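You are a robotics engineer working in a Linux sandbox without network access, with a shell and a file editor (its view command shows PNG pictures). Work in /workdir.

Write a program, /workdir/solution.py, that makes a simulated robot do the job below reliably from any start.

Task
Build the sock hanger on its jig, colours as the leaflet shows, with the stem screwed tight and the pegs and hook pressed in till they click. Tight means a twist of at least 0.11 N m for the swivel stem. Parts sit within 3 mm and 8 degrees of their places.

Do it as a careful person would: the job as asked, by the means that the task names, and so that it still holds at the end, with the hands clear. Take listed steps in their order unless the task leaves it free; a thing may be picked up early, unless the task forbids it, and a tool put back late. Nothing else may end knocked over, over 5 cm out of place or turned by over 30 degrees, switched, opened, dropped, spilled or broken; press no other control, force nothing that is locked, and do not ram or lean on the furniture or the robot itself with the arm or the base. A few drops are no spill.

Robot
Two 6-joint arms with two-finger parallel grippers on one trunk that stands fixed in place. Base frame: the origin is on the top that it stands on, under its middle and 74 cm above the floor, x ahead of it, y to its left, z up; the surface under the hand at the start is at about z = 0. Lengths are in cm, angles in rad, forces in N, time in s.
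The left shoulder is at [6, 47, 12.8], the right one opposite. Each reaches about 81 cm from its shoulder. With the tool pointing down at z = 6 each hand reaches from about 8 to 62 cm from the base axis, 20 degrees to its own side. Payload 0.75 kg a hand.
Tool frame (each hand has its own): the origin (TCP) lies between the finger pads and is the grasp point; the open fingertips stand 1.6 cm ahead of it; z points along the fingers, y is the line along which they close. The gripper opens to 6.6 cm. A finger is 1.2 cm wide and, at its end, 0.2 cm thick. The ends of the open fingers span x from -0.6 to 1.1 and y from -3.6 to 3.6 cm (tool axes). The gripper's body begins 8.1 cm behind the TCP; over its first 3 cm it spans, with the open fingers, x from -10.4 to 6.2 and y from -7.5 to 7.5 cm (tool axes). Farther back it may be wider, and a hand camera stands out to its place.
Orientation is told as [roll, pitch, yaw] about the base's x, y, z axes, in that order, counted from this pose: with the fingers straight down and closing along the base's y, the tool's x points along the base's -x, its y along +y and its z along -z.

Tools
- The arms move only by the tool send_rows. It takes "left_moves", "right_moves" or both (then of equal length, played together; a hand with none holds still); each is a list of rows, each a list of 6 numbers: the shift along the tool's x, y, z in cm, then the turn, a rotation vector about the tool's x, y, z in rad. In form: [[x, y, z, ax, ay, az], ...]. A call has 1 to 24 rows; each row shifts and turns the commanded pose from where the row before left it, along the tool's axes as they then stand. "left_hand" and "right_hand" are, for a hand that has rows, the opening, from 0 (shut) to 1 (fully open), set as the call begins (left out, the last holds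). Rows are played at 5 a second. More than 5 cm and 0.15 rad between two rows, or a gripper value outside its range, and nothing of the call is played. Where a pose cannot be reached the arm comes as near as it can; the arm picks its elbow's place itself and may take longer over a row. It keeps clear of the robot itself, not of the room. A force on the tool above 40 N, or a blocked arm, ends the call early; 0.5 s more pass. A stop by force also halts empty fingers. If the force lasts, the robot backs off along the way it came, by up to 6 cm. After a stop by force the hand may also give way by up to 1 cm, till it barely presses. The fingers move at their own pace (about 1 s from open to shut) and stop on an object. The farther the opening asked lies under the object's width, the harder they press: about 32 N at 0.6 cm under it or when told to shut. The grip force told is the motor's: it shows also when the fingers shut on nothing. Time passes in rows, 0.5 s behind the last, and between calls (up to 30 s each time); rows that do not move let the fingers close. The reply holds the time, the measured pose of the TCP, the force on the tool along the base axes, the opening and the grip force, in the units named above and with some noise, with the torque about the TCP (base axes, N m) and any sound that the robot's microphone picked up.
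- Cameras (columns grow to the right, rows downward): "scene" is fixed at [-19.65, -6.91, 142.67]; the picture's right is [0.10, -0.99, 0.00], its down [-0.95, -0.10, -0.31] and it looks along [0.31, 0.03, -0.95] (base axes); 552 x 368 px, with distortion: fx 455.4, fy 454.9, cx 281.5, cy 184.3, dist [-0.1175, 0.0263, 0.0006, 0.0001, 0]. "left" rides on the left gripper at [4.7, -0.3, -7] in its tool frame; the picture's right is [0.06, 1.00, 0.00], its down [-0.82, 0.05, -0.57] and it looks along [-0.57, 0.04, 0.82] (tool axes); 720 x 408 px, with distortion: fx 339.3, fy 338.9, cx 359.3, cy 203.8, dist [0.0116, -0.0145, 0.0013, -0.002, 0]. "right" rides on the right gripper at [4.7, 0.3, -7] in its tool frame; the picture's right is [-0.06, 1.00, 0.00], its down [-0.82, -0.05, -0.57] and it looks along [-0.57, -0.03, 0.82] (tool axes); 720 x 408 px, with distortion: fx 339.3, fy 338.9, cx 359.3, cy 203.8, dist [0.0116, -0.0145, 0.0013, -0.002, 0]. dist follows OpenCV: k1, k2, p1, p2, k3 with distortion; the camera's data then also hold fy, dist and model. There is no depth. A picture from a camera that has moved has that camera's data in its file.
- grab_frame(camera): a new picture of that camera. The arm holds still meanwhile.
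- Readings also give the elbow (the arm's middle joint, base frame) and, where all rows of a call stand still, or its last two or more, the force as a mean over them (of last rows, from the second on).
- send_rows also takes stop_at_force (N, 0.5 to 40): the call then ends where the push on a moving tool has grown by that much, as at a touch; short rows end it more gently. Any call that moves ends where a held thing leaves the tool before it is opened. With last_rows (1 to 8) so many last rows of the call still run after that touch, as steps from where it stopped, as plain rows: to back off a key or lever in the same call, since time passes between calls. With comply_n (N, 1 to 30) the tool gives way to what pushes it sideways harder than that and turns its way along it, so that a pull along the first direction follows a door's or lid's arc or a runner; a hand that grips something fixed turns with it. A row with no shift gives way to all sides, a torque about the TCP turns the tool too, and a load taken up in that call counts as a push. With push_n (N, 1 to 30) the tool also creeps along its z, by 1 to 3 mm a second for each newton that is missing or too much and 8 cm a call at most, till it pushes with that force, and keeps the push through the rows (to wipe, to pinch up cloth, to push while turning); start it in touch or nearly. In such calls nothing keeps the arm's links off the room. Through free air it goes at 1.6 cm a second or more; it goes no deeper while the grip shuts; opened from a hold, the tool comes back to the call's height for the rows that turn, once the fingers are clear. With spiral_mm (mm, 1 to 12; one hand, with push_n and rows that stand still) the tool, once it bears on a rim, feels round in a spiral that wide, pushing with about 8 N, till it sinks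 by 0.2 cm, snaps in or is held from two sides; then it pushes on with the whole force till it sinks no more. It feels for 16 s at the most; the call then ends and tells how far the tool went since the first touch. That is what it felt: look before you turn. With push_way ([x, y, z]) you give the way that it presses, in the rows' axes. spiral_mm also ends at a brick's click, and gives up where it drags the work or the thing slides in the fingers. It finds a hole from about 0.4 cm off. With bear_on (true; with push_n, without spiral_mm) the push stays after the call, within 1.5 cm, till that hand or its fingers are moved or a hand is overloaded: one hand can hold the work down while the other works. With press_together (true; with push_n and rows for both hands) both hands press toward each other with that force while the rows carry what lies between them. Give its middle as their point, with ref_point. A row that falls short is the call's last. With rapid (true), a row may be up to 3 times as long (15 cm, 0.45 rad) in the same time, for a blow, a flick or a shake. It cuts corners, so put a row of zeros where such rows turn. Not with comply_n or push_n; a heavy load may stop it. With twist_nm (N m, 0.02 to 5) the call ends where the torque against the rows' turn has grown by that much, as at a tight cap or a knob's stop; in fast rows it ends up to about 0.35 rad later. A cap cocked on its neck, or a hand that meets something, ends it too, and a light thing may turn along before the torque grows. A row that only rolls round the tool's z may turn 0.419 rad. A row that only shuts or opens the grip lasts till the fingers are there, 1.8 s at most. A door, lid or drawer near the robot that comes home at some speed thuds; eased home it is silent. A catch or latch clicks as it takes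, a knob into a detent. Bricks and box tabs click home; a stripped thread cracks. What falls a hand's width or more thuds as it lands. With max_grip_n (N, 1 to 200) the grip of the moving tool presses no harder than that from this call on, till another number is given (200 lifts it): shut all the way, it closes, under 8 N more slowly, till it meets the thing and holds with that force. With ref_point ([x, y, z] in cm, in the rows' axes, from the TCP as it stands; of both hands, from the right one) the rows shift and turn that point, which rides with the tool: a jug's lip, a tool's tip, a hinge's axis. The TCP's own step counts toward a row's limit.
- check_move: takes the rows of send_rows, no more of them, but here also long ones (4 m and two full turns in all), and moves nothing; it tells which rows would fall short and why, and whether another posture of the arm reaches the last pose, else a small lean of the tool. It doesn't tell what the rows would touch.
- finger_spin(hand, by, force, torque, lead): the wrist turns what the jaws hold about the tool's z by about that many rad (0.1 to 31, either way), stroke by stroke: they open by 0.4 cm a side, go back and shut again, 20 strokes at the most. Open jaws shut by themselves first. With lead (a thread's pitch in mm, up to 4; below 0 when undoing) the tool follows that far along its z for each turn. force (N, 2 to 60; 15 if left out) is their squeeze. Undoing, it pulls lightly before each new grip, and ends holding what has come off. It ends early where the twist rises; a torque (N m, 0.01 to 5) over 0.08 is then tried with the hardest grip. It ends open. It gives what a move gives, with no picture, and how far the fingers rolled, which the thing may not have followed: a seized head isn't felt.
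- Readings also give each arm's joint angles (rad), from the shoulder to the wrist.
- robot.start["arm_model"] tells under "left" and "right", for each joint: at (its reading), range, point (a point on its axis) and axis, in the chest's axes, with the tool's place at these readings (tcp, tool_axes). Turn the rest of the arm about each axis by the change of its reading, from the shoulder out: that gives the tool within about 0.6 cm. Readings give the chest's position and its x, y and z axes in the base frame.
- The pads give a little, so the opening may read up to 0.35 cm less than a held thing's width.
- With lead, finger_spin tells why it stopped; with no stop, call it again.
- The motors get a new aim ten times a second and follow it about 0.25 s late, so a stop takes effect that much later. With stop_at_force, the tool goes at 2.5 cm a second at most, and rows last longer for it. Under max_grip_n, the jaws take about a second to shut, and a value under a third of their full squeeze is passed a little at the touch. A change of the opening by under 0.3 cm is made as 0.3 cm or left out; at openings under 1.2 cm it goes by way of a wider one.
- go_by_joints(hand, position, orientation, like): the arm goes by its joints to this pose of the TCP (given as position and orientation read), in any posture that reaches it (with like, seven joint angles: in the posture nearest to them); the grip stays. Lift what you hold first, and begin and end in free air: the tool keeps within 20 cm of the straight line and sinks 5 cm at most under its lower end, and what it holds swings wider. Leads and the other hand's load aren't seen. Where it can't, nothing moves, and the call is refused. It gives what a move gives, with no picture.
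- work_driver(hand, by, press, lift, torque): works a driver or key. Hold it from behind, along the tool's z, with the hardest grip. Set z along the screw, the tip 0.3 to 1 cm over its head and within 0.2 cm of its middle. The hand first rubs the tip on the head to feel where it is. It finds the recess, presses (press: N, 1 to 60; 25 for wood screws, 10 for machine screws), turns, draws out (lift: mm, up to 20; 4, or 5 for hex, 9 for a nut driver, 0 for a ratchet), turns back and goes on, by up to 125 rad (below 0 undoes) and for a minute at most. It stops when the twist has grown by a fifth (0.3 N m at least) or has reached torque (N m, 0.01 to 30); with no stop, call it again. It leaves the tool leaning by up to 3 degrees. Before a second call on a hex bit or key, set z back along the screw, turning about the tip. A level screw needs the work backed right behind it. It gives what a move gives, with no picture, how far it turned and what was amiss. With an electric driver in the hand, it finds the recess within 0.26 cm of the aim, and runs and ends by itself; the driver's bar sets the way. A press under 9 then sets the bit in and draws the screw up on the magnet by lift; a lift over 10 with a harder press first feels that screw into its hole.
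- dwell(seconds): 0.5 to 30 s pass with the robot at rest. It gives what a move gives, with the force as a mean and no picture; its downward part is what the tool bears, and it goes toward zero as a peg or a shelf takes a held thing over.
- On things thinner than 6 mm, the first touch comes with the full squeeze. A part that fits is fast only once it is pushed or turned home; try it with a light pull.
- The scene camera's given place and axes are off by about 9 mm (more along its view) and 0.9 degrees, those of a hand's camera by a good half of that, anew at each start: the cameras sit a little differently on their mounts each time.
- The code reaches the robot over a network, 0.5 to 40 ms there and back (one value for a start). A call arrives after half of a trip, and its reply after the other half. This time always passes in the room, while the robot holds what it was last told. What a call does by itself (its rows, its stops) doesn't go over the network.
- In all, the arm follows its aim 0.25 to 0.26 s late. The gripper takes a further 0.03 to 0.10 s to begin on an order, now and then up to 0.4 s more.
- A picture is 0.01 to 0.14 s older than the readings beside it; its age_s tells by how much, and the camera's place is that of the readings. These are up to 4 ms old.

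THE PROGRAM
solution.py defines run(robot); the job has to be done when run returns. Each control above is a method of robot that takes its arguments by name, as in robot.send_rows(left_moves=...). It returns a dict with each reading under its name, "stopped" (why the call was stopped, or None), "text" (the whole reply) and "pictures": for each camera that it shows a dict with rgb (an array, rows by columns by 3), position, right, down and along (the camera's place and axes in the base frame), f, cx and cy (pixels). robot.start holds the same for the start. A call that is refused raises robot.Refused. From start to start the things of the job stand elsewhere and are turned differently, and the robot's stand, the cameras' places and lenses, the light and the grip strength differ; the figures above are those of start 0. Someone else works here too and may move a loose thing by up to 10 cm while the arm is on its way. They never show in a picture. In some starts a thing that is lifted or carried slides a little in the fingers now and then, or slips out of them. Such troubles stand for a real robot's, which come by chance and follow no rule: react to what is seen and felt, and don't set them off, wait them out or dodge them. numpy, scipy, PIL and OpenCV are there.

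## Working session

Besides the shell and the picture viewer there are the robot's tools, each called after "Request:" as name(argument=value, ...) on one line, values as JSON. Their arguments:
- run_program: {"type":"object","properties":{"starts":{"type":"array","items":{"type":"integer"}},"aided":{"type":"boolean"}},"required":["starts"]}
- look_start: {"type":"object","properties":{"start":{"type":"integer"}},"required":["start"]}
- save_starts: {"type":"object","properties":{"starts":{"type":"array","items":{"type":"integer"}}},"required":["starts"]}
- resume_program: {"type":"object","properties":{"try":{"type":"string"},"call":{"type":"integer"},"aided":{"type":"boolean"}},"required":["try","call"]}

Start 0 reads:
time_s: 0.0
left_position: [27.81, 7.77, 28.2]
left_orientation: [0.019, 0.012, -0.007]
left_wrist_force: [0.9, 0.1, -0.1]
left_ft_torque: [-0.01, 0.02, 0.01]
left_width: 6.61
left_grasp_force: 0.0
left_joint angles: [1.063, 0.394, 0.0, 0.838, 0.002, 1.932, 1.058]
left_elbow: [14.29, 32.08, 38.21]
right_position: [31.93, -15.08, 28.32]
right_orientation: [-0.015, 0.012, 0.004]
right_wrist_force: [-0.3, -0.1, 0.4]
right_ft_torque: [-0.04, 0.03, -0.01]
right_width: 6.61
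right_grasp_force: 0.1
right_joint angles: [0.888, 0.225, 0.0, 1.089, 0.0, 1.847, 0.883]
right_elbow: [13.91, -37.29, 40.73]
chest position: [-0.0, -0.0, 12.79]
chest axes: [[1.0, -0.0002, 0.0], [0.0002, 1.0, 0.0], [0.0, 0.0, 1.0]]
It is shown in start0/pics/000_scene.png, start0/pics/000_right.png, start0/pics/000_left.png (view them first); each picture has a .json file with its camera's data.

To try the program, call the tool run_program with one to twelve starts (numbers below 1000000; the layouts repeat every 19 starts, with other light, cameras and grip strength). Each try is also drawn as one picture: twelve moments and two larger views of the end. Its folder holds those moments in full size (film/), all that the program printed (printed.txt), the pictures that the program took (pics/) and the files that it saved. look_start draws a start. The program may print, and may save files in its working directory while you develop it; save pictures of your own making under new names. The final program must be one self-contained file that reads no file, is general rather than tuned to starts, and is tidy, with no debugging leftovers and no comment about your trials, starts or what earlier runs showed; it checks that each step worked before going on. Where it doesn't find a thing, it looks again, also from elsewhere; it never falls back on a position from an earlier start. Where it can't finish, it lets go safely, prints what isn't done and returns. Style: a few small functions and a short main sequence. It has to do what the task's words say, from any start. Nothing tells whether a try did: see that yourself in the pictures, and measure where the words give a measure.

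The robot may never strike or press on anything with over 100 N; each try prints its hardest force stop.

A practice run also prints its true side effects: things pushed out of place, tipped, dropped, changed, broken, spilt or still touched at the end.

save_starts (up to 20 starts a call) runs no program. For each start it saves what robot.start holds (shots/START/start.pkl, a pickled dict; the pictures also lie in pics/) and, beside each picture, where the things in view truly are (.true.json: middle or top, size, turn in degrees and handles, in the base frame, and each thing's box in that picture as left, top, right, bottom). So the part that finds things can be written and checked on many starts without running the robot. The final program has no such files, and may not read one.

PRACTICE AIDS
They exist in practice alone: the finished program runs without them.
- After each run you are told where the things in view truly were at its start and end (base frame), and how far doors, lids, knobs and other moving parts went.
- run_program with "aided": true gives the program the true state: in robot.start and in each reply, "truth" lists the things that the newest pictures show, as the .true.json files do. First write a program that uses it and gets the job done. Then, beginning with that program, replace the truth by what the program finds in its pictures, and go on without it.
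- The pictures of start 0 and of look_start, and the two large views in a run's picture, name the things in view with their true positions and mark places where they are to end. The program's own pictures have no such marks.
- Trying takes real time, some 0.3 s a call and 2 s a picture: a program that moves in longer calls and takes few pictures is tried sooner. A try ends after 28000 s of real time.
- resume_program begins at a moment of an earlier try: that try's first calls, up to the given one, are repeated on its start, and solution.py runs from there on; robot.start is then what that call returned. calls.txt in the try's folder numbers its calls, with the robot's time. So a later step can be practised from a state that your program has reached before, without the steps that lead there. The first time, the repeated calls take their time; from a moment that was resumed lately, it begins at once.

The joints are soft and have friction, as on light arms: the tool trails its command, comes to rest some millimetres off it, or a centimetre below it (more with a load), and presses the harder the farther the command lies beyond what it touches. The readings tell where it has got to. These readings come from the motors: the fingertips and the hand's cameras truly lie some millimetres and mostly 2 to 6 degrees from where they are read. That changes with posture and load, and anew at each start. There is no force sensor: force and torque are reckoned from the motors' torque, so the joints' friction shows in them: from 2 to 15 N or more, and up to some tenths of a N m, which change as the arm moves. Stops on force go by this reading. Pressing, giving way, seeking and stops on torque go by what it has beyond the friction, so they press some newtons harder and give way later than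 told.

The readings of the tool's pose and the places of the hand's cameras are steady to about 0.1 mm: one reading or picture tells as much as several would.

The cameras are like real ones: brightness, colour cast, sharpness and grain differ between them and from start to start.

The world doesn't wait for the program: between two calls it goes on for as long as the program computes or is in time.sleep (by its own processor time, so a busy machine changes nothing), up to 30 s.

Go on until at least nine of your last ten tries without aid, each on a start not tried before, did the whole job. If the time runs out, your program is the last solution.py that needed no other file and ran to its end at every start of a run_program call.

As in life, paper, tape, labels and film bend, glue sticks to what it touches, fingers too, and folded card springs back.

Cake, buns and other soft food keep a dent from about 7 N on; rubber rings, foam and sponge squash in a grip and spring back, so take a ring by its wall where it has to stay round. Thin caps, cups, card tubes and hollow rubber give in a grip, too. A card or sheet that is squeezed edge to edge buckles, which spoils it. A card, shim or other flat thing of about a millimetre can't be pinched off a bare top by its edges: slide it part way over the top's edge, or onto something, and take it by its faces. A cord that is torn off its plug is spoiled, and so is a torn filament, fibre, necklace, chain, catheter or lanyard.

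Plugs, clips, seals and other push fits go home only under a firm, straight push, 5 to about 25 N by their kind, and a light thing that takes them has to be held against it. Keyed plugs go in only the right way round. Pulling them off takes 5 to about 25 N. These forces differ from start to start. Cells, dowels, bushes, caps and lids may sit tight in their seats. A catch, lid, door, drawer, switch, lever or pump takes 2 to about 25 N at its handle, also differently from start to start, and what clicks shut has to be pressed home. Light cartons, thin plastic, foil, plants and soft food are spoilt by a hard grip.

```bash
cd /workdir; ls -laR . | head -50; for f in start0/pics/*.json; do echo $f; cat $f; echo; done; nproc; free -g; python3 -V; pip list 2>/dev/null
```

```text
.:
total 16
drwxr-xr-x  4 agent agent 4096 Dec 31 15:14 .
drwxr-xr-x 22 root  root  4096 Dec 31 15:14 ..
drwxr-xr-x  2 agent agent 4096 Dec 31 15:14 pics
drwxr-xr-x  3 agent agent 4096 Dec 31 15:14 start0

./pics:
total 8
drwxr-xr-x 2 agent agent 4096 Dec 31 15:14 .
drwxr-xr-x 4 agent agent 4096 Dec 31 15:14 ..

./start0:
total 12
drwxr-xr-x 3 agent agent 4096 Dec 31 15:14 .
drwxr-xr-x 4 agent agent 4096 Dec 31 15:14 ..
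drwxr-xr-x 2 agent agent 4096 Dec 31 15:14 pics

./start0/pics:
total 1104
drwxr-xr-x 2 agent agent   4096 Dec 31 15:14 .
drwxr-xr-x 3 agent agent   4096 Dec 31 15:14 ..
-rw-r--r-- 1 agent agent    272 Jan  1  1970 000_left.json
-rw-r--r-- 1 agent agent 464416 Jan  1  1970 000_left.png
-rw-r--r-- 1 agent agent    274 Jan  1  1970 000_right.json
-rw-r--r-- 1 agent agent 375865 Jan  1  1970 000_right.png
-rw-r--r-- 1 agent agent    275 Jan  1  1970 000_scene.json
-rw-r--r-- 1 agent agent 263495 Jan  1  1970 000_scene.png
start0/pics/000_left.json
{"position": [23.19, 7.45, 35.16], "right": [-0.0517, 0.9985, 0.0206], "down": [0.8244, 0.0311, 0.5651], "along": [0.5637, 0.0462, -0.8248], "f": 339.3, "cx": 359.3, "cy": 203.8, "fy": 338.9, "dist": [0.0116, -0.0145, 0.0013, -0.002, 0], "model": "radial", "age_s": 0.044}
start0/pics/000_right.json
{"position": [27.33, -14.68, 35.37], "right": [0.0569, 0.9982, -0.016], "down": [0.8248, -0.038, 0.5641], "along": [0.5626, -0.0452, -0.8255], "f": 339.3, "cx": 359.3, "cy": 203.8, "fy": 338.9, "dist": [0.0116, -0.0145, 0.0013, -0.002, 0], "model": "radial", "age_s": 0.044}
start0/pics/000_scene.json
{"position": [-19.65, -6.91, 142.67], "right": [0.1045, -0.9945, 0.0], "down": [-0.9464, -0.0995, -0.3072], "along": [0.3055, 0.0321, -0.9516], "f": 455.4, "cx": 281.5, "cy": 184.3, "fy": 454.9, "dist": [-0.1175, 0.0263, 0.0006, 0.0001, 0], "model": "radial", "age_s": 0.074}
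2
               total        used        free      shared  buff/cache   available
Mem:               3           0           3           0           0           3
Swap:              0           0           0
Python 3.13.15
```

View /workdir/start0/pics/000_scene.png

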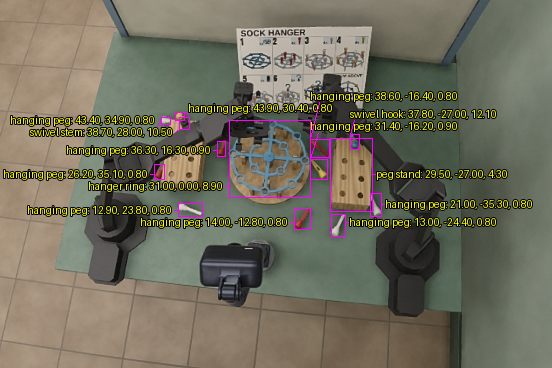

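View /workdir/start0/pics/000_right.png

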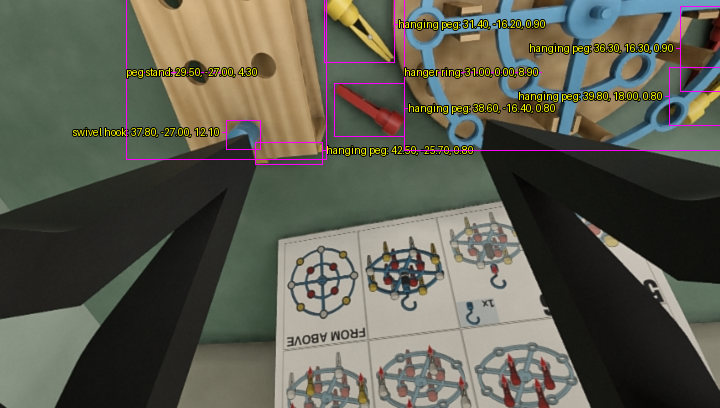

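View /workdir/start0/pics/000_left.png

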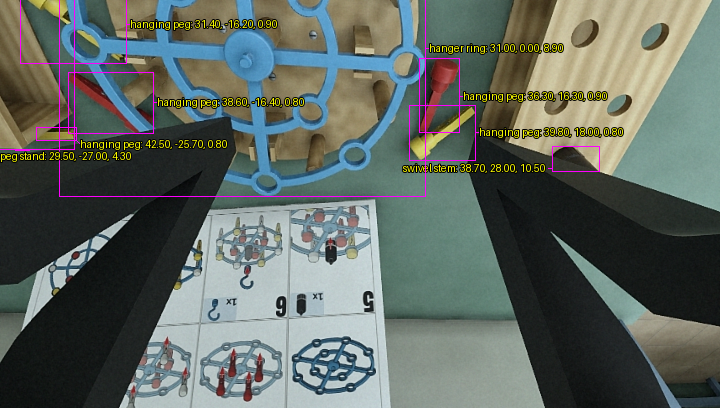

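Request:
save_starts(starts=[0,1,2,3,4,5,6,7,8,9,10,11,12,13,14,15,16,17,18])

```text
shots/0: start.pkl, pics/000_scene.true.json, pics/000_right.true.json, pics/000_left.true.json
shots/1: start.pkl, pics/000_scene.true.json, pics/000_right.true.json, pics/000_left.true.json
shots/2: start.pkl, pics/000_scene.true.json, pics/000_right.true.json, pics/000_left.true.json
shots/3: start.pkl, pics/000_scene.true.json, pics/000_right.true.json, pics/000_left.true.json
shots/4: start.pkl, pics/000_scene.true.json, pics/000_right.true.json, pics/000_left.true.json
shots/5: start.pkl, pics/000_scene.true.json, pics/000_right.true.json, pics/000_left.true.json
shots/6: start.pkl, pics/000_scene.true.json, pics/000_right.true.json, pics/000_left.true.json
shots/7: start.pkl, pics/000_scene.true.json, pics/000_right.true.json, pics/000_left.true.json
shots/8: start.pkl, pics/000_scene.true.json, pics/000_right.true.json, pics/000_left.true.json
shots/9: start.pkl, pics/000_scene.true.json, pics/000_right.true.json, pics/000_left.true.json
shots/10: start.pkl, pics/000_scene.true.json, pics/000_right.true.json, pics/000_left.true.json
shots/11: start.pkl, pics/000_scene.true.json, pics/000_right.true.json, pics/000_left.true.json
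shots/12: start.pkl, pics/000_scene.true.json, pics/000_right.true.json, pics/000_left.true.json
shots/13: start.pkl, pics/000_scene.true.json, pics/000_right.true.json, pics/000_left.true.json
shots/14: start.pkl, pics/000_scene.true.json, pics/000_right.true.json, pics/000_left.true.json
shots/15: start.pkl, pics/000_scene.true.json, pics/000_right.true.json, pics/000_left.true.json
shots/16: start.pkl, pics/000_scene.true.json, pics/000_right.true.json, pics/000_left.true.json
shots/17: start.pkl, pics/000_scene.true.json, pics/000_right.true.json, pics/000_left.true.json
shots/18: start.pkl, pics/000_scene.true.json, pics/000_right.true.json, pics/000_left.true.json
```

Request:
look_start(start=1)

```text
time_s: 0.0
left_position: [28.59, 4.13, 28.17]
left_orientation: [0.019, 0.011, -0.007]
left_wrist_force: [1.0, -1.2, 1.1]
left_ft_torque: [0.01, 0.01, -0.01]
left_width: 6.6
left_grasp_force: 0.0
left_joint angles: [1.086, 0.66, 0.0, 0.375, 0.002, 2.128, 1.079]
left_elbow: [16.81, 26.6, 32.78]
right_position: [29.68, -19.24, 28.41]
right_orientation: [-0.014, 0.012, 0.005]
right_wrist_force: [-0.4, -0.1, -1.1]
right_ft_torque: [0.0, 0.03, 0.02]
right_width: 6.6
right_grasp_force: 0.1
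right_joint angles: [0.866, 0.051, 0.0, 1.323, 0.0, 1.787, 0.859]
right_elbow: [10.81, -41.28, 42.49]
chest position: [0.01, 0.01, 12.77]
chest axes: [[1.0, -0.0002, 0.0], [0.0002, 1.0, 0.0], [0.0, 0.0, 1.0]]
pictures: runs/002_start1/pics/000_scene.png, runs/002_start1/pics/000_right.png, runs/002_start1/pics/000_left.png
```

```bash
cd /workdir; cat shots/0/pics/000_scene.true.json; echo; python3 -c "
import pickle
s=pickle.load(open('shots/0/start.pkl','rb'))
for k,v in s.items():
    if k=='pictures':
        for c,p in v.items(): print(c,{a:(b if a!='rgb' else b.shape) for a,b in p.items()})
    else: print(k,':',v)
"; python3 -c "import cv2,scipy,numpy;print(cv2.__version__,scipy.__version__,numpy.__version__)"
```

```text
{"time_s": 0.0, "things": [{"name": "hanging peg", "centre": [43.4, 34.9, 0.8], "size": [2.4, 2.4, 7.6], "yaw": -92.0, "tilt": 82, "foot_top_z": [-0.9, 2.6], "box": [161, 117, 170, 124]}, {"name": "hanging peg", "centre": [13.0, -24.4, 0.8], "size": [2.4, 2.4, 7.6], "yaw": -22.0, "tilt": 82, "foot_top_z": [-0.9, 2.6], "box": [331, 214, 345, 236]}, {"name": "hanging peg", "centre": [12.9, 23.8, 0.8], "size": [2.4, 2.4, 7.6], "yaw": -103.0, "tilt": 82, "foot_top_z": [-0.9, 2.6], "box": [178, 203, 202, 216]}, {"name": "hanging peg", "centre": [21.0, -35.3, 0.8], "size": [2.4, 2.4, 7.6], "yaw": 23.0, "tilt": 82, "foot_top_z": [-0.9, 2.6], "box": [370, 193, 381, 216]}, {"name": "hanging peg", "centre": [31.4, -16.2, 0.9], "size": [2.4, 2.4, 7.6], "yaw": -49.0, "tilt": 84, "foot_top_z": [-0.9, 2.7], "box": [310, 159, 327, 179]}, {"name": "hanging peg", "centre": [39.8, 18.0, 0.8], "size": [2.4, 2.4, 7.6], "yaw": 131.0, "tilt": 82, "foot_top_z": [-0.9, 2.6]}, {"name": "hanging peg", "centre": [42.5, -25.7, 0.8], "size": [2.4, 2.4, 7.6], "yaw": 87.0, "tilt":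 82, "foot_top_z": [-0.9, 2.6]}, {"name": "hanging peg", "centre": [43.9, 30.4, 0.8], "size": [2.4, 2.4, 7.6], "yaw": -122.0, "tilt": 82, "foot_top_z": [-0.9, 2.6], "box": [175, 112, 184, 120]}, {"name": "hanging peg", "centre": [26.2, 35.1, 0.8], "size": [2.4, 2.4, 7.6], "yaw": -19.0, "tilt": 82, "foot_top_z": [-0.9, 2.6], "box": [154, 164, 164, 179]}, {"name": "hanging peg", "centre": [38.6, -16.4, 0.8], "size": [2.4, 2.4, 7.6], "yaw": -126.0, "tilt": 82, "foot_top_z": [-0.9, 2.6], "box": [310, 139, 329, 157]}, {"name": "hanging peg", "centre": [36.3, 16.3, 0.9], "size": [2.4, 2.4, 7.6], "yaw": -56.0, "tilt": 82, "foot_top_z": [-1.0, 2.7], "box": [217, 141, 225, 156]}, {"name": "hanging peg", "centre": [14.0, -12.8, 0.8], "size": [2.4, 2.4, 7.6], "yaw": -29.0, "tilt": 82, "foot_top_z": [-0.9, 2.6], "box": [294, 208, 310, 229]}, {"name": "swivel stem", "centre": [38.7, 28.0, 10.5], "size": [2.6, 2.6, 6.2], "yaw": -88.0, "tilt": 0, "foot_top_z": [7.4, 13.6], "box": [179, 117, 189, 129]}, {"name": "swivel hook", "centre": [37.8, -27.0, 12.1], "size": [5.2, 2.2, 9.4], "yaw": -90.0, "tilt": 0, "foot_top_z": [7.4, 16.8], "box": [350, 134, 359, 149]}, {"name": "hanger ring", "centre": [31.0, 0.0, 8.9], "size": [25.9, 25.9, 2.6], "yaw": -90.0, "tilt": 0, "foot_top_z": [7.6, 10.2], "box": [229, 120, 310, 197]}, {"name": "peg stand", "centre": [29.5, -27.0, 4.3], "size": [11.6, 22.0, 8.5], "yaw": -90.0, "tilt": 0, "foot_top_z": [0.0, 8.5], "box": [330, 138, 372, 211]}]}
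stopped : None
text : time_s: 0.0
left_position: [27.81, 7.77, 28.2]
left_orientation: [0.019, 0.012, -0.007]
left_wrist_force: [0.9, 0.1, -0.1]
left_ft_torque: [-0.01, 0.02, 0.01]
left_width: 6.61
left_grasp_force: 0.0
left_joint angles: [1.063, 0.394, 0.0, 0.838, 0.002, 1.932, 1.058]
left_elbow: [14.29, 32.08, 38.21]
right_position: [31.93, -15.08, 28.32]
right_orientation: [-0.015, 0.012, 0.004]
right_wrist_force: [-0.3, -0.1, 0.4]
right_ft_torque: [-0.04, 0.03, -0.01]
right_width: 6.61
right_grasp_force: 0.1
right_joint angles: [0.888, 0.225, 0.0, 1.089, 0.0, 1.847, 0.883]
right_elbow: [13.91, -37.29, 40.73]
chest position: [-0.0, -0.0, 12.79]
chest axes: [[1.0, -0.0002, 0.0], [0.0002, 1.0, 0.0], [0.0, 0.0, 1.0]]
time_s : 0.0
left_position : [27.81, 7.77, 28.2]
left_orientation : [0.019, 0.012, -0.007]
left_wrist_force : [0.9, 0.1, -0.1]
left_ft_torque : [-0.01, 0.02, 0.01]
left_width : 6.61
left_grasp_force : 0.0
left_joint angles : [1.063, 0.394, 0.0, 0.838, 0.002, 1.932, 1.058]
left_elbow : [14.29, 32.08, 38.21]
right_position : [31.93, -15.08, 28.32]
right_orientation : [-0.015, 0.012, 0.004]
right_wrist_force : [-0.3, -0.1, 0.4]
right_ft_torque : [-0.04, 0.03, -0.01]
right_width : 6.61
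right_grasp_force : 0.1
right_joint angles : [0.888, 0.225, 0.0, 1.089, 0.0, 1.847, 0.883]
right_elbow : [13.91, -37.29, 40.73]
chest position : [-0.0, -0.0, 12.79]
chest axes : [[1.0, -0.0002, 0.0], [0.0002, 1.0, 0.0], [0.0, 0.0, 1.0]]
scene {'position': array([-19.65,  -6.91, 142.67]), 'right': array([ 0.1045, -0.9945,  0.    ]), 'down': array([-0.9464, -0.0995, -0.3072]), 'along': array([ 0.3055,  0.0321, -0.9516]), 'f': 455.4, 'cx': 281.5, 'cy': 184.3, 'fy': 454.9, 'dist': array([-1.175e-01,  2.630e-02,  6.000e-04,  1.000e-04,  0.000e+00]), 'model': 'radial', 'age_s': 0.074, 'rgb': (368, 552, 3)}
right {'position': array([ 27.33, -14.68,  35.37]), 'right': array([ 0.0569,  0.9982, -0.016 ]), 'down': array([ 0.8248, -0.038 ,  0.5641]), 'along': array([ 0.5626, -0.0452, -0.8255]), 'f': 339.3, 'cx': 359.3, 'cy': 203.8, 'fy': 338.9, 'dist': array([ 0.0116, -0.0145,  0.0013, -0.002 ,  0.    ]), 'model': 'radial', 'age_s': 0.044, 'rgb': (408, 720, 3)}
left {'position': array([23.19,  7.45, 35.16]), 'right': array([-0.0517,  0.9985,  0.0206]), 'down': array([0.8244, 0.0311, 0.5651]), 'along': array([ 0.5637,  0.0462, -0.8248]), 'f': 339.3, 'cx': 359.3, 'cy': 203.8, 'fy': 338.9, 'dist': array([ 0.0116, -0.0145,  0.0013, -0.002 ,  0.    ]), 'model': 'radial', 'age_s': 0.044, 'rgb': (408, 720, 3)}
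arm_model : {'left': {'at': [1.06308, 0.39532, 0.0, 0.83706, 0.00175, 1.93278, 1.0568], 'range': [[-3.05433, 3.05433], [-1.81514, 1.22173], [0.0, 0.0], [0.03491, 3.10669], [-3.05433, 3.05433], [-1.8326, 2.19911], [-3.05433, 3.05433]], 'point': [[6.0, 47.0, -4.8], [6.0, 47.0, 0.0], [6.0, 47.0, 0.0], [14.29, 32.1, 25.4], [23.46, 15.62, 32.04], [28.04, 7.37, 35.36], [27.91, 7.58, 24.89]], 'axis': [[0.0, 0.0, -1.0], [0.8739, 0.4861, 0.0], [0.0, 0.0, 0.0], [0.8739, 0.4861, 0.0], [-0.4585, 0.8243, -0.332], [0.8742, 0.4856, -0.0016], [0.0129, -0.0199, 0.9997]], 'slides': [False, False, False, False, False, False, False], 'tcp': [27.79, 7.77, 15.39], 'tool_axes': [[-0.9999, 0.006, 0.0122], [0.0063, 0.9998, 0.0198], [-0.0121, 0.0199, -0.9997]]}, 'right': {'at': [0.88837, 0.22602, 0.0, 1.08978, 0.00087, 1.84638, 0.88349], 'range': [[-3.05433, 3.05433], [-1.81514, 1.22173], [0.0, 0.0], [0.03491, 3.10669], [-3.05433, 3.05433], [-1.8326, 2.19911], [-3.05433, 3.05433]], 'point': [[6.0, -47.0, -4.8], [6.0, -47.0, 0.0], [6.0, -47.0, 0.0], [13.9, -37.28, 27.91], [26.11, -22.26, 32.95], [32.21, -14.75, 35.48], [32.07, -14.91, 25.0]], 'axis': [[0.0, 0.0, 1.0], [-0.776, 0.6307, 0.0], [0.0, 0.0, 0.0], [-0.776, 0.6307, 0.0], [0.6103, 0.7509, 0.2523], [-0.7762, 0.6305, 0.0008], [-0.0136, -0.0155, -0.9998]], 'slides': [False, False, False, False, False, False, False], 'tcp': [31.94, -15.06, 15.51], 'tool_axes': [[-0.9999, -0.0042, 0.0128], [-0.0044, 0.9999, -0.0154], [-0.0128, -0.0155, -0.9998]]}}
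4.12.0 1.16.1 2.3.5
```

View /workdir/runs/002_start1/pics/000_scene.png

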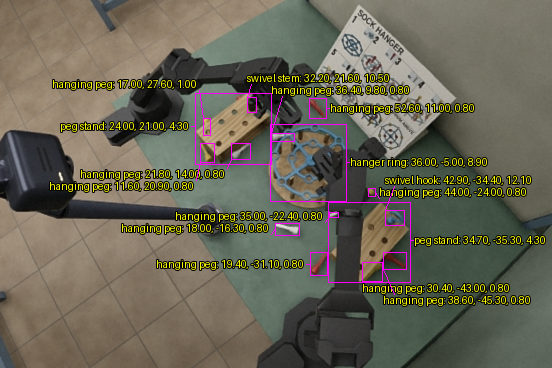

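```bash
cd /workdir; mkdir -p dev tmp; cat > dev/sheet.py <<'E'
import pickle,cv2,numpy as np,json
ims=[]
for s in range(19):
    st=pickle.load(open(f'shots/{s}/start.pkl','rb'))
    p=st['pictures']['scene']
    im=p['rgb'][:,:,::-1].copy()
    print(s,im.shape,p['position'],p['f'],st['left_position'],st['right_position'],st['arm_model']['left']['point'][1],st['arm_model']['right']['point'][1],st['chest position'],st['pictures']['left']['rgb'].shape,st['pictures']['left']['f'],st['pictures']['right']['f'])
    im=cv2.resize(im,(552,368))
    cv2.putText(im,str(s),(5,25),0,0.8,(0,255,255),2)
    ims.append(im)
ims.append(ims[0]*0)
cv2.imwrite('tmp/sheetA.png',np.vstack([np.hstack(ims[i*3:i*3+3]) for i in range(3)]))
cv2.imwrite('tmp/sheetB.png',np.vstack([np.hstack(ims[9+i*3:9+i*3+3]) for i in range(3)]))
for s in range(19):
    th={}
    for c in ['scene','left','right']:
        for t in json.load(open(f'shots/{s}/pics/000_{c}.true.json'))['things']:
            th[(t['name'],tuple(t['centre']))]=t
    print(s,[(t['name'],t['centre'],t['yaw'],t['size']) for t in th.values() if t['name']!='hanging peg'],sum(t['name']=='hanging peg' for t in th.values()))
E
python3 dev/sheet.py
```

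```text
0 (368, 552, 3) [-19.65  -6.91 142.67] 455.4 [27.81, 7.77, 28.2] [31.93, -15.08, 28.32] [6.0, 47.0, 0.0] [6.0, -47.0, 0.0] [-0.0, -0.0, 12.79] (408, 720, 3) 339.3 339.3
1 (368, 552, 3) [  4.3  -30.32 107.75] 339.3 [28.59, 4.13, 28.17] [29.68, -19.24, 28.41] [6.0, 47.0, 0.0] [6.0, -47.0, 0.0] [0.01, 0.01, 12.77] (408, 720, 3) 339.3 339.3
2 (368, 552, 3) [ 14.61  -4.14 112.52] 281.9 [31.53, 16.15, 28.28] [27.78, -7.83, 28.24] [6.0, 47.0, 0.0] [6.0, -47.0, 0.0] [-0.0, -0.01, 12.8] (408, 720, 3) 339.3 339.3
3 (368, 552, 3) [ -0.63 -21.75 149.22] 416.8 [27.64, 8.42, 28.24] [31.42, -16.21, 28.32] [6.0, 47.0, 0.0] [6.0, -47.0, 0.0] [0.01, -0.01, 12.8] (408, 720, 3) 339.3 339.3
4 (368, 552, 3) [ 17.01  20.36 110.51] 364.5 [25.76, 13.29, 31.71] [27.27, -9.35, 28.25] [6.0, 47.0, 0.0] [6.0, -47.0, 0.0] [0.0, -0.02, 12.79] (408, 720, 3) 339.3 339.3
5 (368, 552, 3) [ 12.14  15.81 116.76] 295.8 [30.03, 47.02, 32.37] [29.13, -20.14, 32.63] [6.0, 47.0, 0.0] [6.0, -47.0, 0.0] [0.01, -0.0, 12.79] (408, 720, 3) 339.3 339.3
6 (368, 552, 3) [  0.45  22.67 108.53] 387.6 [27.58, 8.86, 30.48] [30.66, -17.64, 28.34] [6.0, 47.0, 0.0] [6.0, -47.0, 0.0] [0.01, -0.02, 12.79] (408, 720, 3) 339.3 339.3
7 (368, 552, 3) [ 10.61  31.67 108.93] 346.1 [28.05, 6.86, 28.23] [30.58, -17.66, 28.37] [6.0, 47.0, 0.0] [6.0, -47.0, 0.0] [-0.02, -0.0, 12.8] (408, 720, 3) 339.3 339.3
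8 (368, 552, 3) [  9.4    2.01 111.61] 380.6 [26.65, 11.35, 28.25] [27.55, -8.25, 28.21] [6.0, 47.0, 0.0] [6.0, -47.0, 0.0] [0.0, 0.0, 12.81] (408, 720, 3) 339.3 339.3
9 (368, 552, 3) [ -1.22 -33.79 142.96] 455.4 [28.51, 4.52, 28.16] [30.62, -28.53, 28.47] [6.0, 47.0, 0.0] [6.0, -47.0, 0.0] [0.02, -0.0, 12.79] (408, 720, 3) 339.3 339.3
10 (368, 552, 3) [ -1.32 -31.2  144.3 ] 455.4 [27.17, 9.83, 28.23] [31.65, -15.72, 28.34] [6.0, 47.0, 0.0] [6.0, -47.0, 0.0] [0.0, -0.0, 12.81] (408, 720, 3) 339.3 339.3
11 (368, 552, 3) [-62.17 153.83 154.83] 455.4 [28.32, 5.64, 28.2] [31.2, -16.52, 28.33] [6.0, 47.0, 0.0] [6.0, -47.0, 0.0] [-0.01, -0.0, 12.79] (408, 720, 3) 339.3 339.3
12 (368, 552, 3) [  5.43 -27.84 108.91] 320.7 [27.77, 7.88, 28.23] [30.9, -17.17, 28.35] [6.0, 47.0, 0.0] [6.0, -47.0, 0.0] [-0.01, 0.01, 12.82] (408, 720, 3) 339.3 339.3
13 (368, 552, 3) [  6.36 -18.05 114.27] 359.0 [27.48, 9.07, 28.31] [27.26, -9.35, 28.24] [6.0, 47.0, 0.0] [6.0, -47.0, 0.0] [0.01, -0.01, 12.81] (408, 720, 3) 339.3 339.3
14 (368, 552, 3) [ 12.96  -0.15 113.7 ] 372.2 [25.56, 13.53, 30.58] [27.24, -9.62, 28.32] [6.0, 47.0, 0.0] [6.0, -47.0, 0.0] [-0.02, 0.02, 12.81] (408, 720, 3) 339.3 339.3
15 (368, 552, 3) [ -7.39   2.24 110.2 ] 416.1 [28.24, 6.15, 28.22] [29.64, -19.29, 28.38] [6.0, 47.0, 0.0] [6.0, -47.0, 0.0] [-0.01, 0.0, 12.81] (408, 720, 3) 339.3 339.3
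16 (368, 552, 3) [ -4.9   -5.91 152.12] 455.4 [26.9, 10.68, 28.29] [27.78, -7.4, 28.23] [6.0, 47.0, 0.0] [6.0, -47.0, 0.0] [-0.0, -0.01, 12.79] (408, 720, 3) 339.3 339.3
17 (368, 552, 3) [ 18.47 -27.54 110.3 ] 317.0 [27.68, 8.34, 28.24] [31.02, -16.95, 30.84] [6.0, 47.0, 0.0] [6.0, -47.0, 0.0] [-0.01, 0.0, 12.78] (408, 720, 3) 339.3 339.3
18 (368, 552, 3) [ -1.31  14.15 141.9 ] 455.4 [27.02, 10.37, 28.3] [32.03, -14.95, 28.3] [6.0, 47.0, 0.0] [6.0, -47.0, 0.0] [-0.02, -0.0, 12.8] (408, 720, 3) 339.3 339.3
0 [('swivel stem', [38.7, 28.0, 10.5], -88.0, [2.6, 2.6, 6.2]), ('swivel hook', [37.8, -27.0, 12.1], -90.0, [5.2, 2.2, 9.4]), ('hanger ring', [31.0, 0.0, 8.9], -90.0, [25.9, 25.9, 2.6]), ('peg stand', [29.5, -27.0, 4.3], -90.0, [11.6, 22.0, 8.5])] 12
1 [('swivel stem', [32.2, 21.6, 10.5], -86.0, [2.6, 2.6, 6.2]), ('swivel hook', [42.9, -34.4, 12.1], -83.0, [5.2, 2.2, 9.4]), ('hanger ring', [36.0, -5.0, 8.9], -90.0, [25.9, 25.9, 2.6]), ('peg stand', [24.0, 21.0, 4.3], -86.0, [11.6, 22.0, 8.5]), ('peg stand', [34.7, -35.3, 4.3], -83.0, [11.6, 22.0, 8.5])] 11
2 [('swivel hook', [42.8, -22.0, 12.1], -90.0, [5.2, 2.2, 9.4]), ('hanger ring', [36.0, 5.0, 8.9], -90.0, [25.9, 25.9, 2.6]), ('peg stand', [34.5, -22.0, 4.3], -90.0, [11.6, 22.0, 8.5]), ('peg stand', [34.5, 32.0, 4.3], -90.0, [11.6, 22.0, 8.5])] 12
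3 [('swivel stem', [42.8, 32.0, 10.5], -90.0, [2.6, 2.6, 6.2]), ('swivel hook', [45.3, -26.3, 12.1], -90.0, [5.2, 2.2, 9.4]), ('hanger ring', [36.0, 5.0, 8.9], -90.0, [25.9, 25.9, 2.6]), ('peg stand', [37.0, -26.3, 4.3], -90.0, [11.6, 22.0, 8.5])] 12
4 [('swivel stem', [48.7, 35.5, 10.5], -72.0, [2.6, 2.6, 6.2]), ('swivel hook', [42.8, -22.0, 12.1], -90.0, [5.2, 2.2, 9.4]), ('hanger ring', [36.0, 5.0, 8.9], -90.0, [25.9, 25.9, 2.6]), ('peg stand', [34.5, -22.0, 4.3], -90.0, [11.6, 22.0, 8.5])] 12
5 [('swivel stem', [41.4, 23.2, 10.5], -102.0, [2.6, 2.6, 6.2]), ('swivel hook', [42.8, -32.0, 12.1], -90.0, [5.2, 2.2, 9.4]), ('hanger ring', [36.0, -5.0, 8.9], -90.0, [25.9, 25.9, 2.6]), ('peg stand', [34.5, -32.0, 4.3], -90.0, [11.6, 22.0, 8.5])] 12
6 [('swivel stem', [41.1, 25.3, 10.5], -81.0, [2.6, 2.6, 6.2]), ('swivel hook', [39.3, -23.9, 12.1], -79.0, [5.2, 2.2, 9.4]), ('hanger ring', [31.0, 0.0, 8.9], -90.0, [25.9, 25.9, 2.6]), ('peg stand', [31.1, -25.5, 4.3], -79.0, [11.6, 22.0, 8.5])] 12
7 [('swivel stem', [37.8, 27.0, 10.5], -90.0, [2.6, 2.6, 6.2]), ('swivel hook', [42.2, -25.8, 12.1], -93.0, [5.2, 2.2, 9.4]), ('hanger ring', [31.0, 0.0, 8.9], -90.0, [25.9, 25.9, 2.6]), ('peg stand', [33.9, -25.3, 4.3], -93.0, [11.6, 22.0, 8.5]), ('peg stand', [29.5, 27.0, 4.3], -90.0, [11.6, 22.0, 8.5])] 11
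8 [('swivel stem', [42.8, 32.0, 10.5], -90.0, [2.6, 2.6, 6.2]), ('swivel hook', [53.9, -16.5, 12.1], -85.0, [5.2, 2.2, 9.4]), ('hanger ring', [36.0, 5.0, 8.9], -90.0, [25.9, 25.9, 2.6]), ('peg stand', [45.6, -17.2, 4.3], -85.0, [11.6, 22.0, 8.5])] 12
9 [('swivel stem', [41.3, 23.4, 10.5], -89.0, [2.6, 2.6, 6.2]), ('swivel hook', [43.7, -36.4, 12.1], -95.0, [5.2, 2.2, 9.4]), ('hanger ring', [36.0, -5.0, 8.9], -90.0, [25.9, 25.9, 2.6]), ('peg stand', [35.4, -35.7, 4.3], -95.0, [11.6, 22.0, 8.5])] 12
10 [('swivel stem', [42.9, 23.4, 10.5], -95.0, [2.6, 2.6, 6.2]), ('swivel hook', [37.8, -27.0, 12.1], -90.0, [5.2, 2.2, 9.4]), ('hanger ring', [31.0, 0.0, 8.9], -90.0, [25.9, 25.9, 2.6]), ('peg stand', [29.5, -27.0, 4.3], -90.0, [11.6, 22.0, 8.5])] 12
11 [('swivel stem', [39.5, 32.2, 10.5], -94.0, [2.6, 2.6, 6.2]), ('swivel hook', [42.8, -22.0, 12.1], -90.0, [5.2, 2.2, 9.4]), ('hanger ring', [36.0, 5.0, 8.9], -90.0, [25.9, 25.9, 2.6]), ('peg stand', [34.5, -22.0, 4.3], -90.0, [11.6, 22.0, 8.5]), ('peg stand', [31.2, 32.8, 4.3], -94.0, [11.6, 22.0, 8.5]), ('leaflet', [60.6, 4.0, 13.3], -90.0, [42.0, 19.3, 26.5])] 10
12 [('swivel stem', [49.6, 24.5, 10.5], -96.0, [2.6, 2.6, 6.2]), ('swivel hook', [42.8, -32.0, 12.1], -90.0, [5.2, 2.2, 9.4]), ('hanger ring', [36.0, -5.0, 8.9], -90.0, [25.9, 25.9, 2.6]), ('peg stand', [34.5, -32.0, 4.3], -90.0, [11.6, 22.0, 8.5]), ('peg stand', [41.3, 25.4, 4.3], -96.0, [11.6, 22.0, 8.5])] 11
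13 [('swivel stem', [42.8, 32.0, 10.5], -90.0, [2.6, 2.6, 6.2]), ('swivel hook', [44.2, -27.7, 12.1], -105.0, [5.2, 2.2, 9.4]), ('hanger ring', [36.0, 5.0, 8.9], -90.0, [25.9, 25.9, 2.6]), ('peg stand', [36.1, -25.6, 4.3], -105.0, [11.6, 22.0, 8.5])] 12
14 [('swivel stem', [42.8, 32.0, 10.5], -90.0, [2.6, 2.6, 6.2]), ('swivel hook', [39.9, -20.7, 12.1], -88.0, [5.2, 2.2, 9.4]), ('hanger ring', [36.0, 5.0, 8.9], -90.0, [25.9, 25.9, 2.6]), ('peg stand', [31.6, -21.0, 4.3], -88.0, [11.6, 22.0, 8.5])] 12
15 [('swivel stem', [49.8, 23.9, 10.5], -73.0, [2.6, 2.6, 6.2]), ('swivel hook', [42.8, -32.0, 12.1], -90.0, [5.2, 2.2, 9.4]), ('hanger ring', [36.0, -5.0, 8.9], -90.0, [25.9, 25.9, 2.6]), ('peg stand', [34.5, -32.0, 4.3], -90.0, [11.6, 22.0, 8.5])] 12
16 [('swivel stem', [47.9, 34.2, 10.5], -102.0, [2.6, 2.6, 6.2]), ('swivel hook', [52.6, -25.7, 12.1], -98.0, [5.2, 2.2, 9.4]), ('hanger ring', [36.0, 5.0, 8.9], -90.0, [25.9, 25.9, 2.6]), ('peg stand', [44.3, -24.6, 4.3], -98.0, [11.6, 22.0, 8.5]), ('peg stand', [39.8, 35.8, 4.3], -102.0, [11.6, 22.0, 8.5])] 11
17 [('swivel stem', [42.8, 32.0, 10.5], -90.0, [2.6, 2.6, 6.2]), ('swivel hook', [37.7, -21.1, 12.1], -90.0, [5.2, 2.2, 9.4]), ('hanger ring', [36.0, 5.0, 8.9], -90.0, [25.9, 25.9, 2.6]), ('peg stand', [29.4, -21.1, 4.3], -90.0, [11.6, 22.0, 8.5])] 12
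18 [('swivel stem', [42.6, 18.5, 10.5], -94.0, [2.6, 2.6, 6.2]), ('hanger ring', [36.0, -5.0, 8.9], -90.0, [25.9, 25.9, 2.6]), ('peg stand', [34.3, 19.1, 4.3], -94.0, [11.6, 22.0, 8.5]), ('peg stand', [34.5, -32.0, 4.3], -90.0, [11.6, 22.0, 8.5])] 12
```

View /workdir/tmp/sheetA.png

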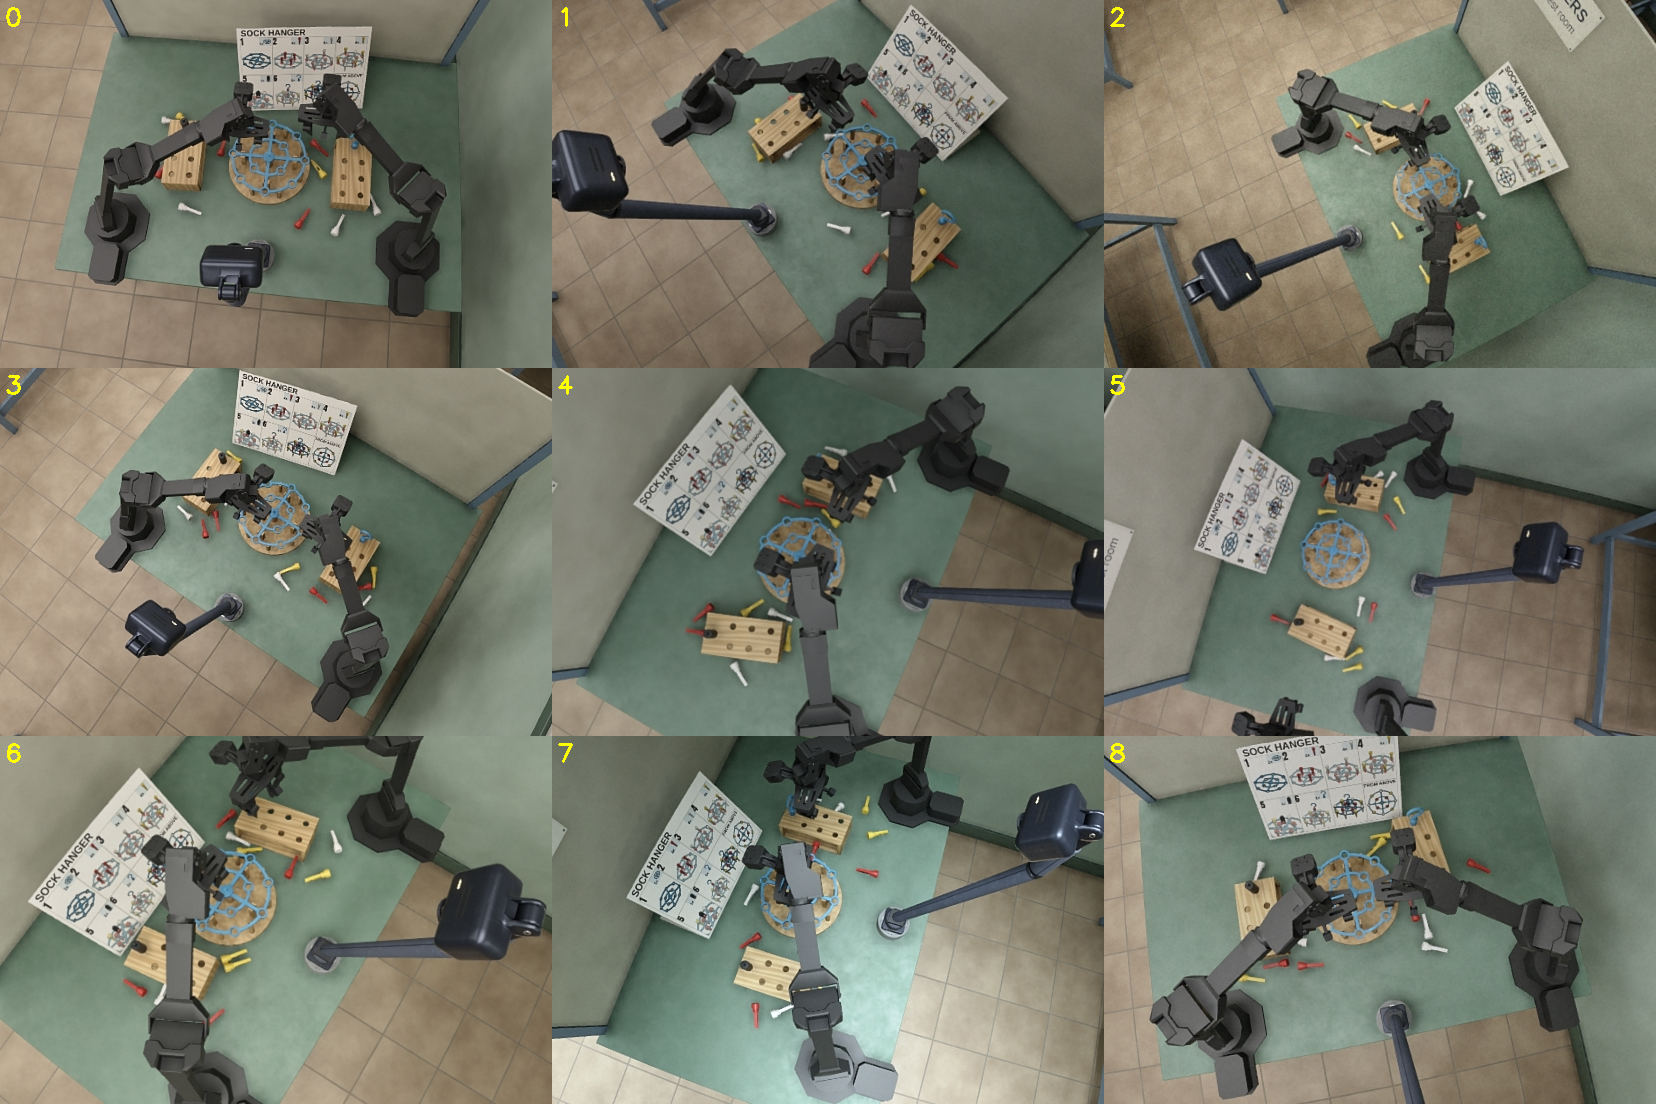

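View /workdir/tmp/sheetB.png

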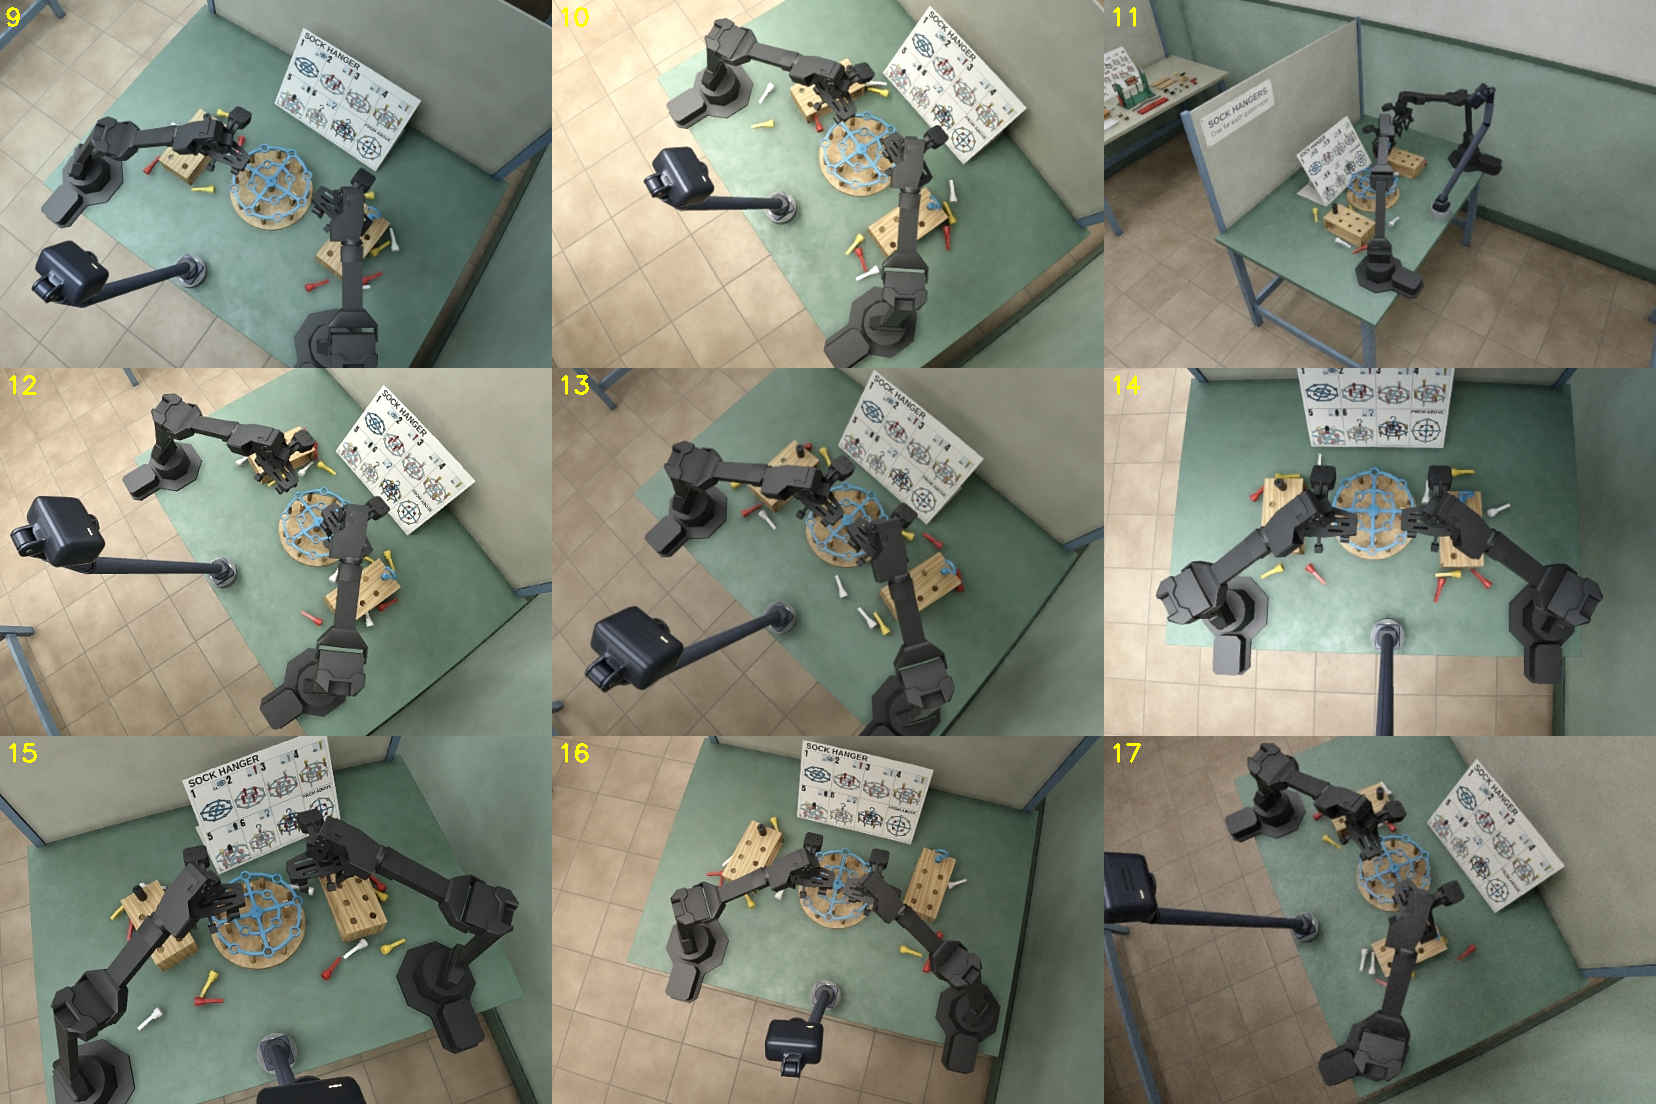

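```bash
cd /workdir; cat > dev/kin.py <<'E'
import numpy as np
from scipy.spatial.transform import Rotation as Rot
R0=np.diag([-1.,1,-1])
def rot_of(rpy): return Rot.from_euler('xyz',rpy).as_matrix()@R0
def rpy_of(R): return Rot.from_matrix(R@R0.T).as_euler('xyz')
E
cat > solution.py <<'E'
import numpy as np, pickle
from scipy.spatial.transform import Rotation as Rot
R0=np.diag([-1.,1,-1])
def rot_of(rpy): return Rot.from_euler('xyz',rpy).as_matrix()@R0
def rpy_of(R): return Rot.from_matrix(R@R0.T).as_euler('xyz')
class Arm:
    def __init__(s,robot,side):
        s.robot=robot; s.side=side
        s.p=np.array(robot.start[side+'_position']); s.R=rot_of(robot.start[side+'_orientation'])
    def go(s,p,R,**kw):
        p=np.array(p,float)
        rv=Rot.from_matrix(s.R.T@R).as_rotvec()
        n=int(max(np.linalg.norm(p-s.p)/3,np.linalg.norm(rv)/0.14))+1
        rows=[];Rc=s.R.copy()
        for i in range(n):
            rows.append([*(Rc.T@(p-s.p)/n),*(rv/n)])
            Rc=Rc@Rot.from_rotvec(rv/n).as_matrix()
        rows=[[float(x) for x in r] for r in rows]
        for i in range(0,n,24):
            r=s.robot.send_rows(**{s.side+'_moves':rows[i:i+24]},**kw)
        s.p=p;s.R=R
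        print(s.side,'cmd',p,rpy_of(R).round(3),'got',r[s.side+'_position'],r[s.side+'_orientation'],r['stopped'],list(r['pictures']))
        return r
def run(robot):
    L=Arm(robot,'left');Rr=Arm(robot,'right')
    log=[]
    def snap(c):
        r=robot.grab_frame(camera=c); log.append(r); return r
    r=Rr.go([25,-35,30],rot_of([0,0,0]))
    print(r['text'])
    r=L.go([30,0,25],rot_of([0,0,0]))
    print(r['text'])
    r=snap('left'); print(r['text'])
    L.go([38,0,22],rot_of([0,-0.3,0])); snap('left')
    L.go([42,-8,22],rot_of([0,-0.5,0])); snap('left')
    L.go([42,8,22],rot_of([0,-0.5,0])); snap('left')
    L.go([27,0,20],rot_of([0,0.55,0])); snap('left')
    L.go([27,0,14],rot_of([0,0.55,0])); snap('left')
    L.go([27,0,20],rot_of([0,0,0])); snap('left')
    L.go([13,23.8,20],rot_of([0,0,0])); snap('left')
    L.go([13,23.8,8],rot_of([0,0,0])); snap('left')
    L.go([13,23.8,4],rot_of([0,0,0])); snap('left')
    L.go([13,23.8,20],rot_of([0,0,0]))
    L.go([38.7,28,20],rot_of([0,0,0])); snap('left')
    L.go([38.7,28,16],rot_of([0,0,0])); snap('left')
    Rr.go([37.8,-27,24],rot_of([0,0,0])); snap('right')
    Rr.go([37.8,-27,22],rot_of([0,0,1.5])); snap('right')
    snap('scene')
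    pickle.dump(log,open('log.pkl','wb'))
E
```

```text
(no output)
```

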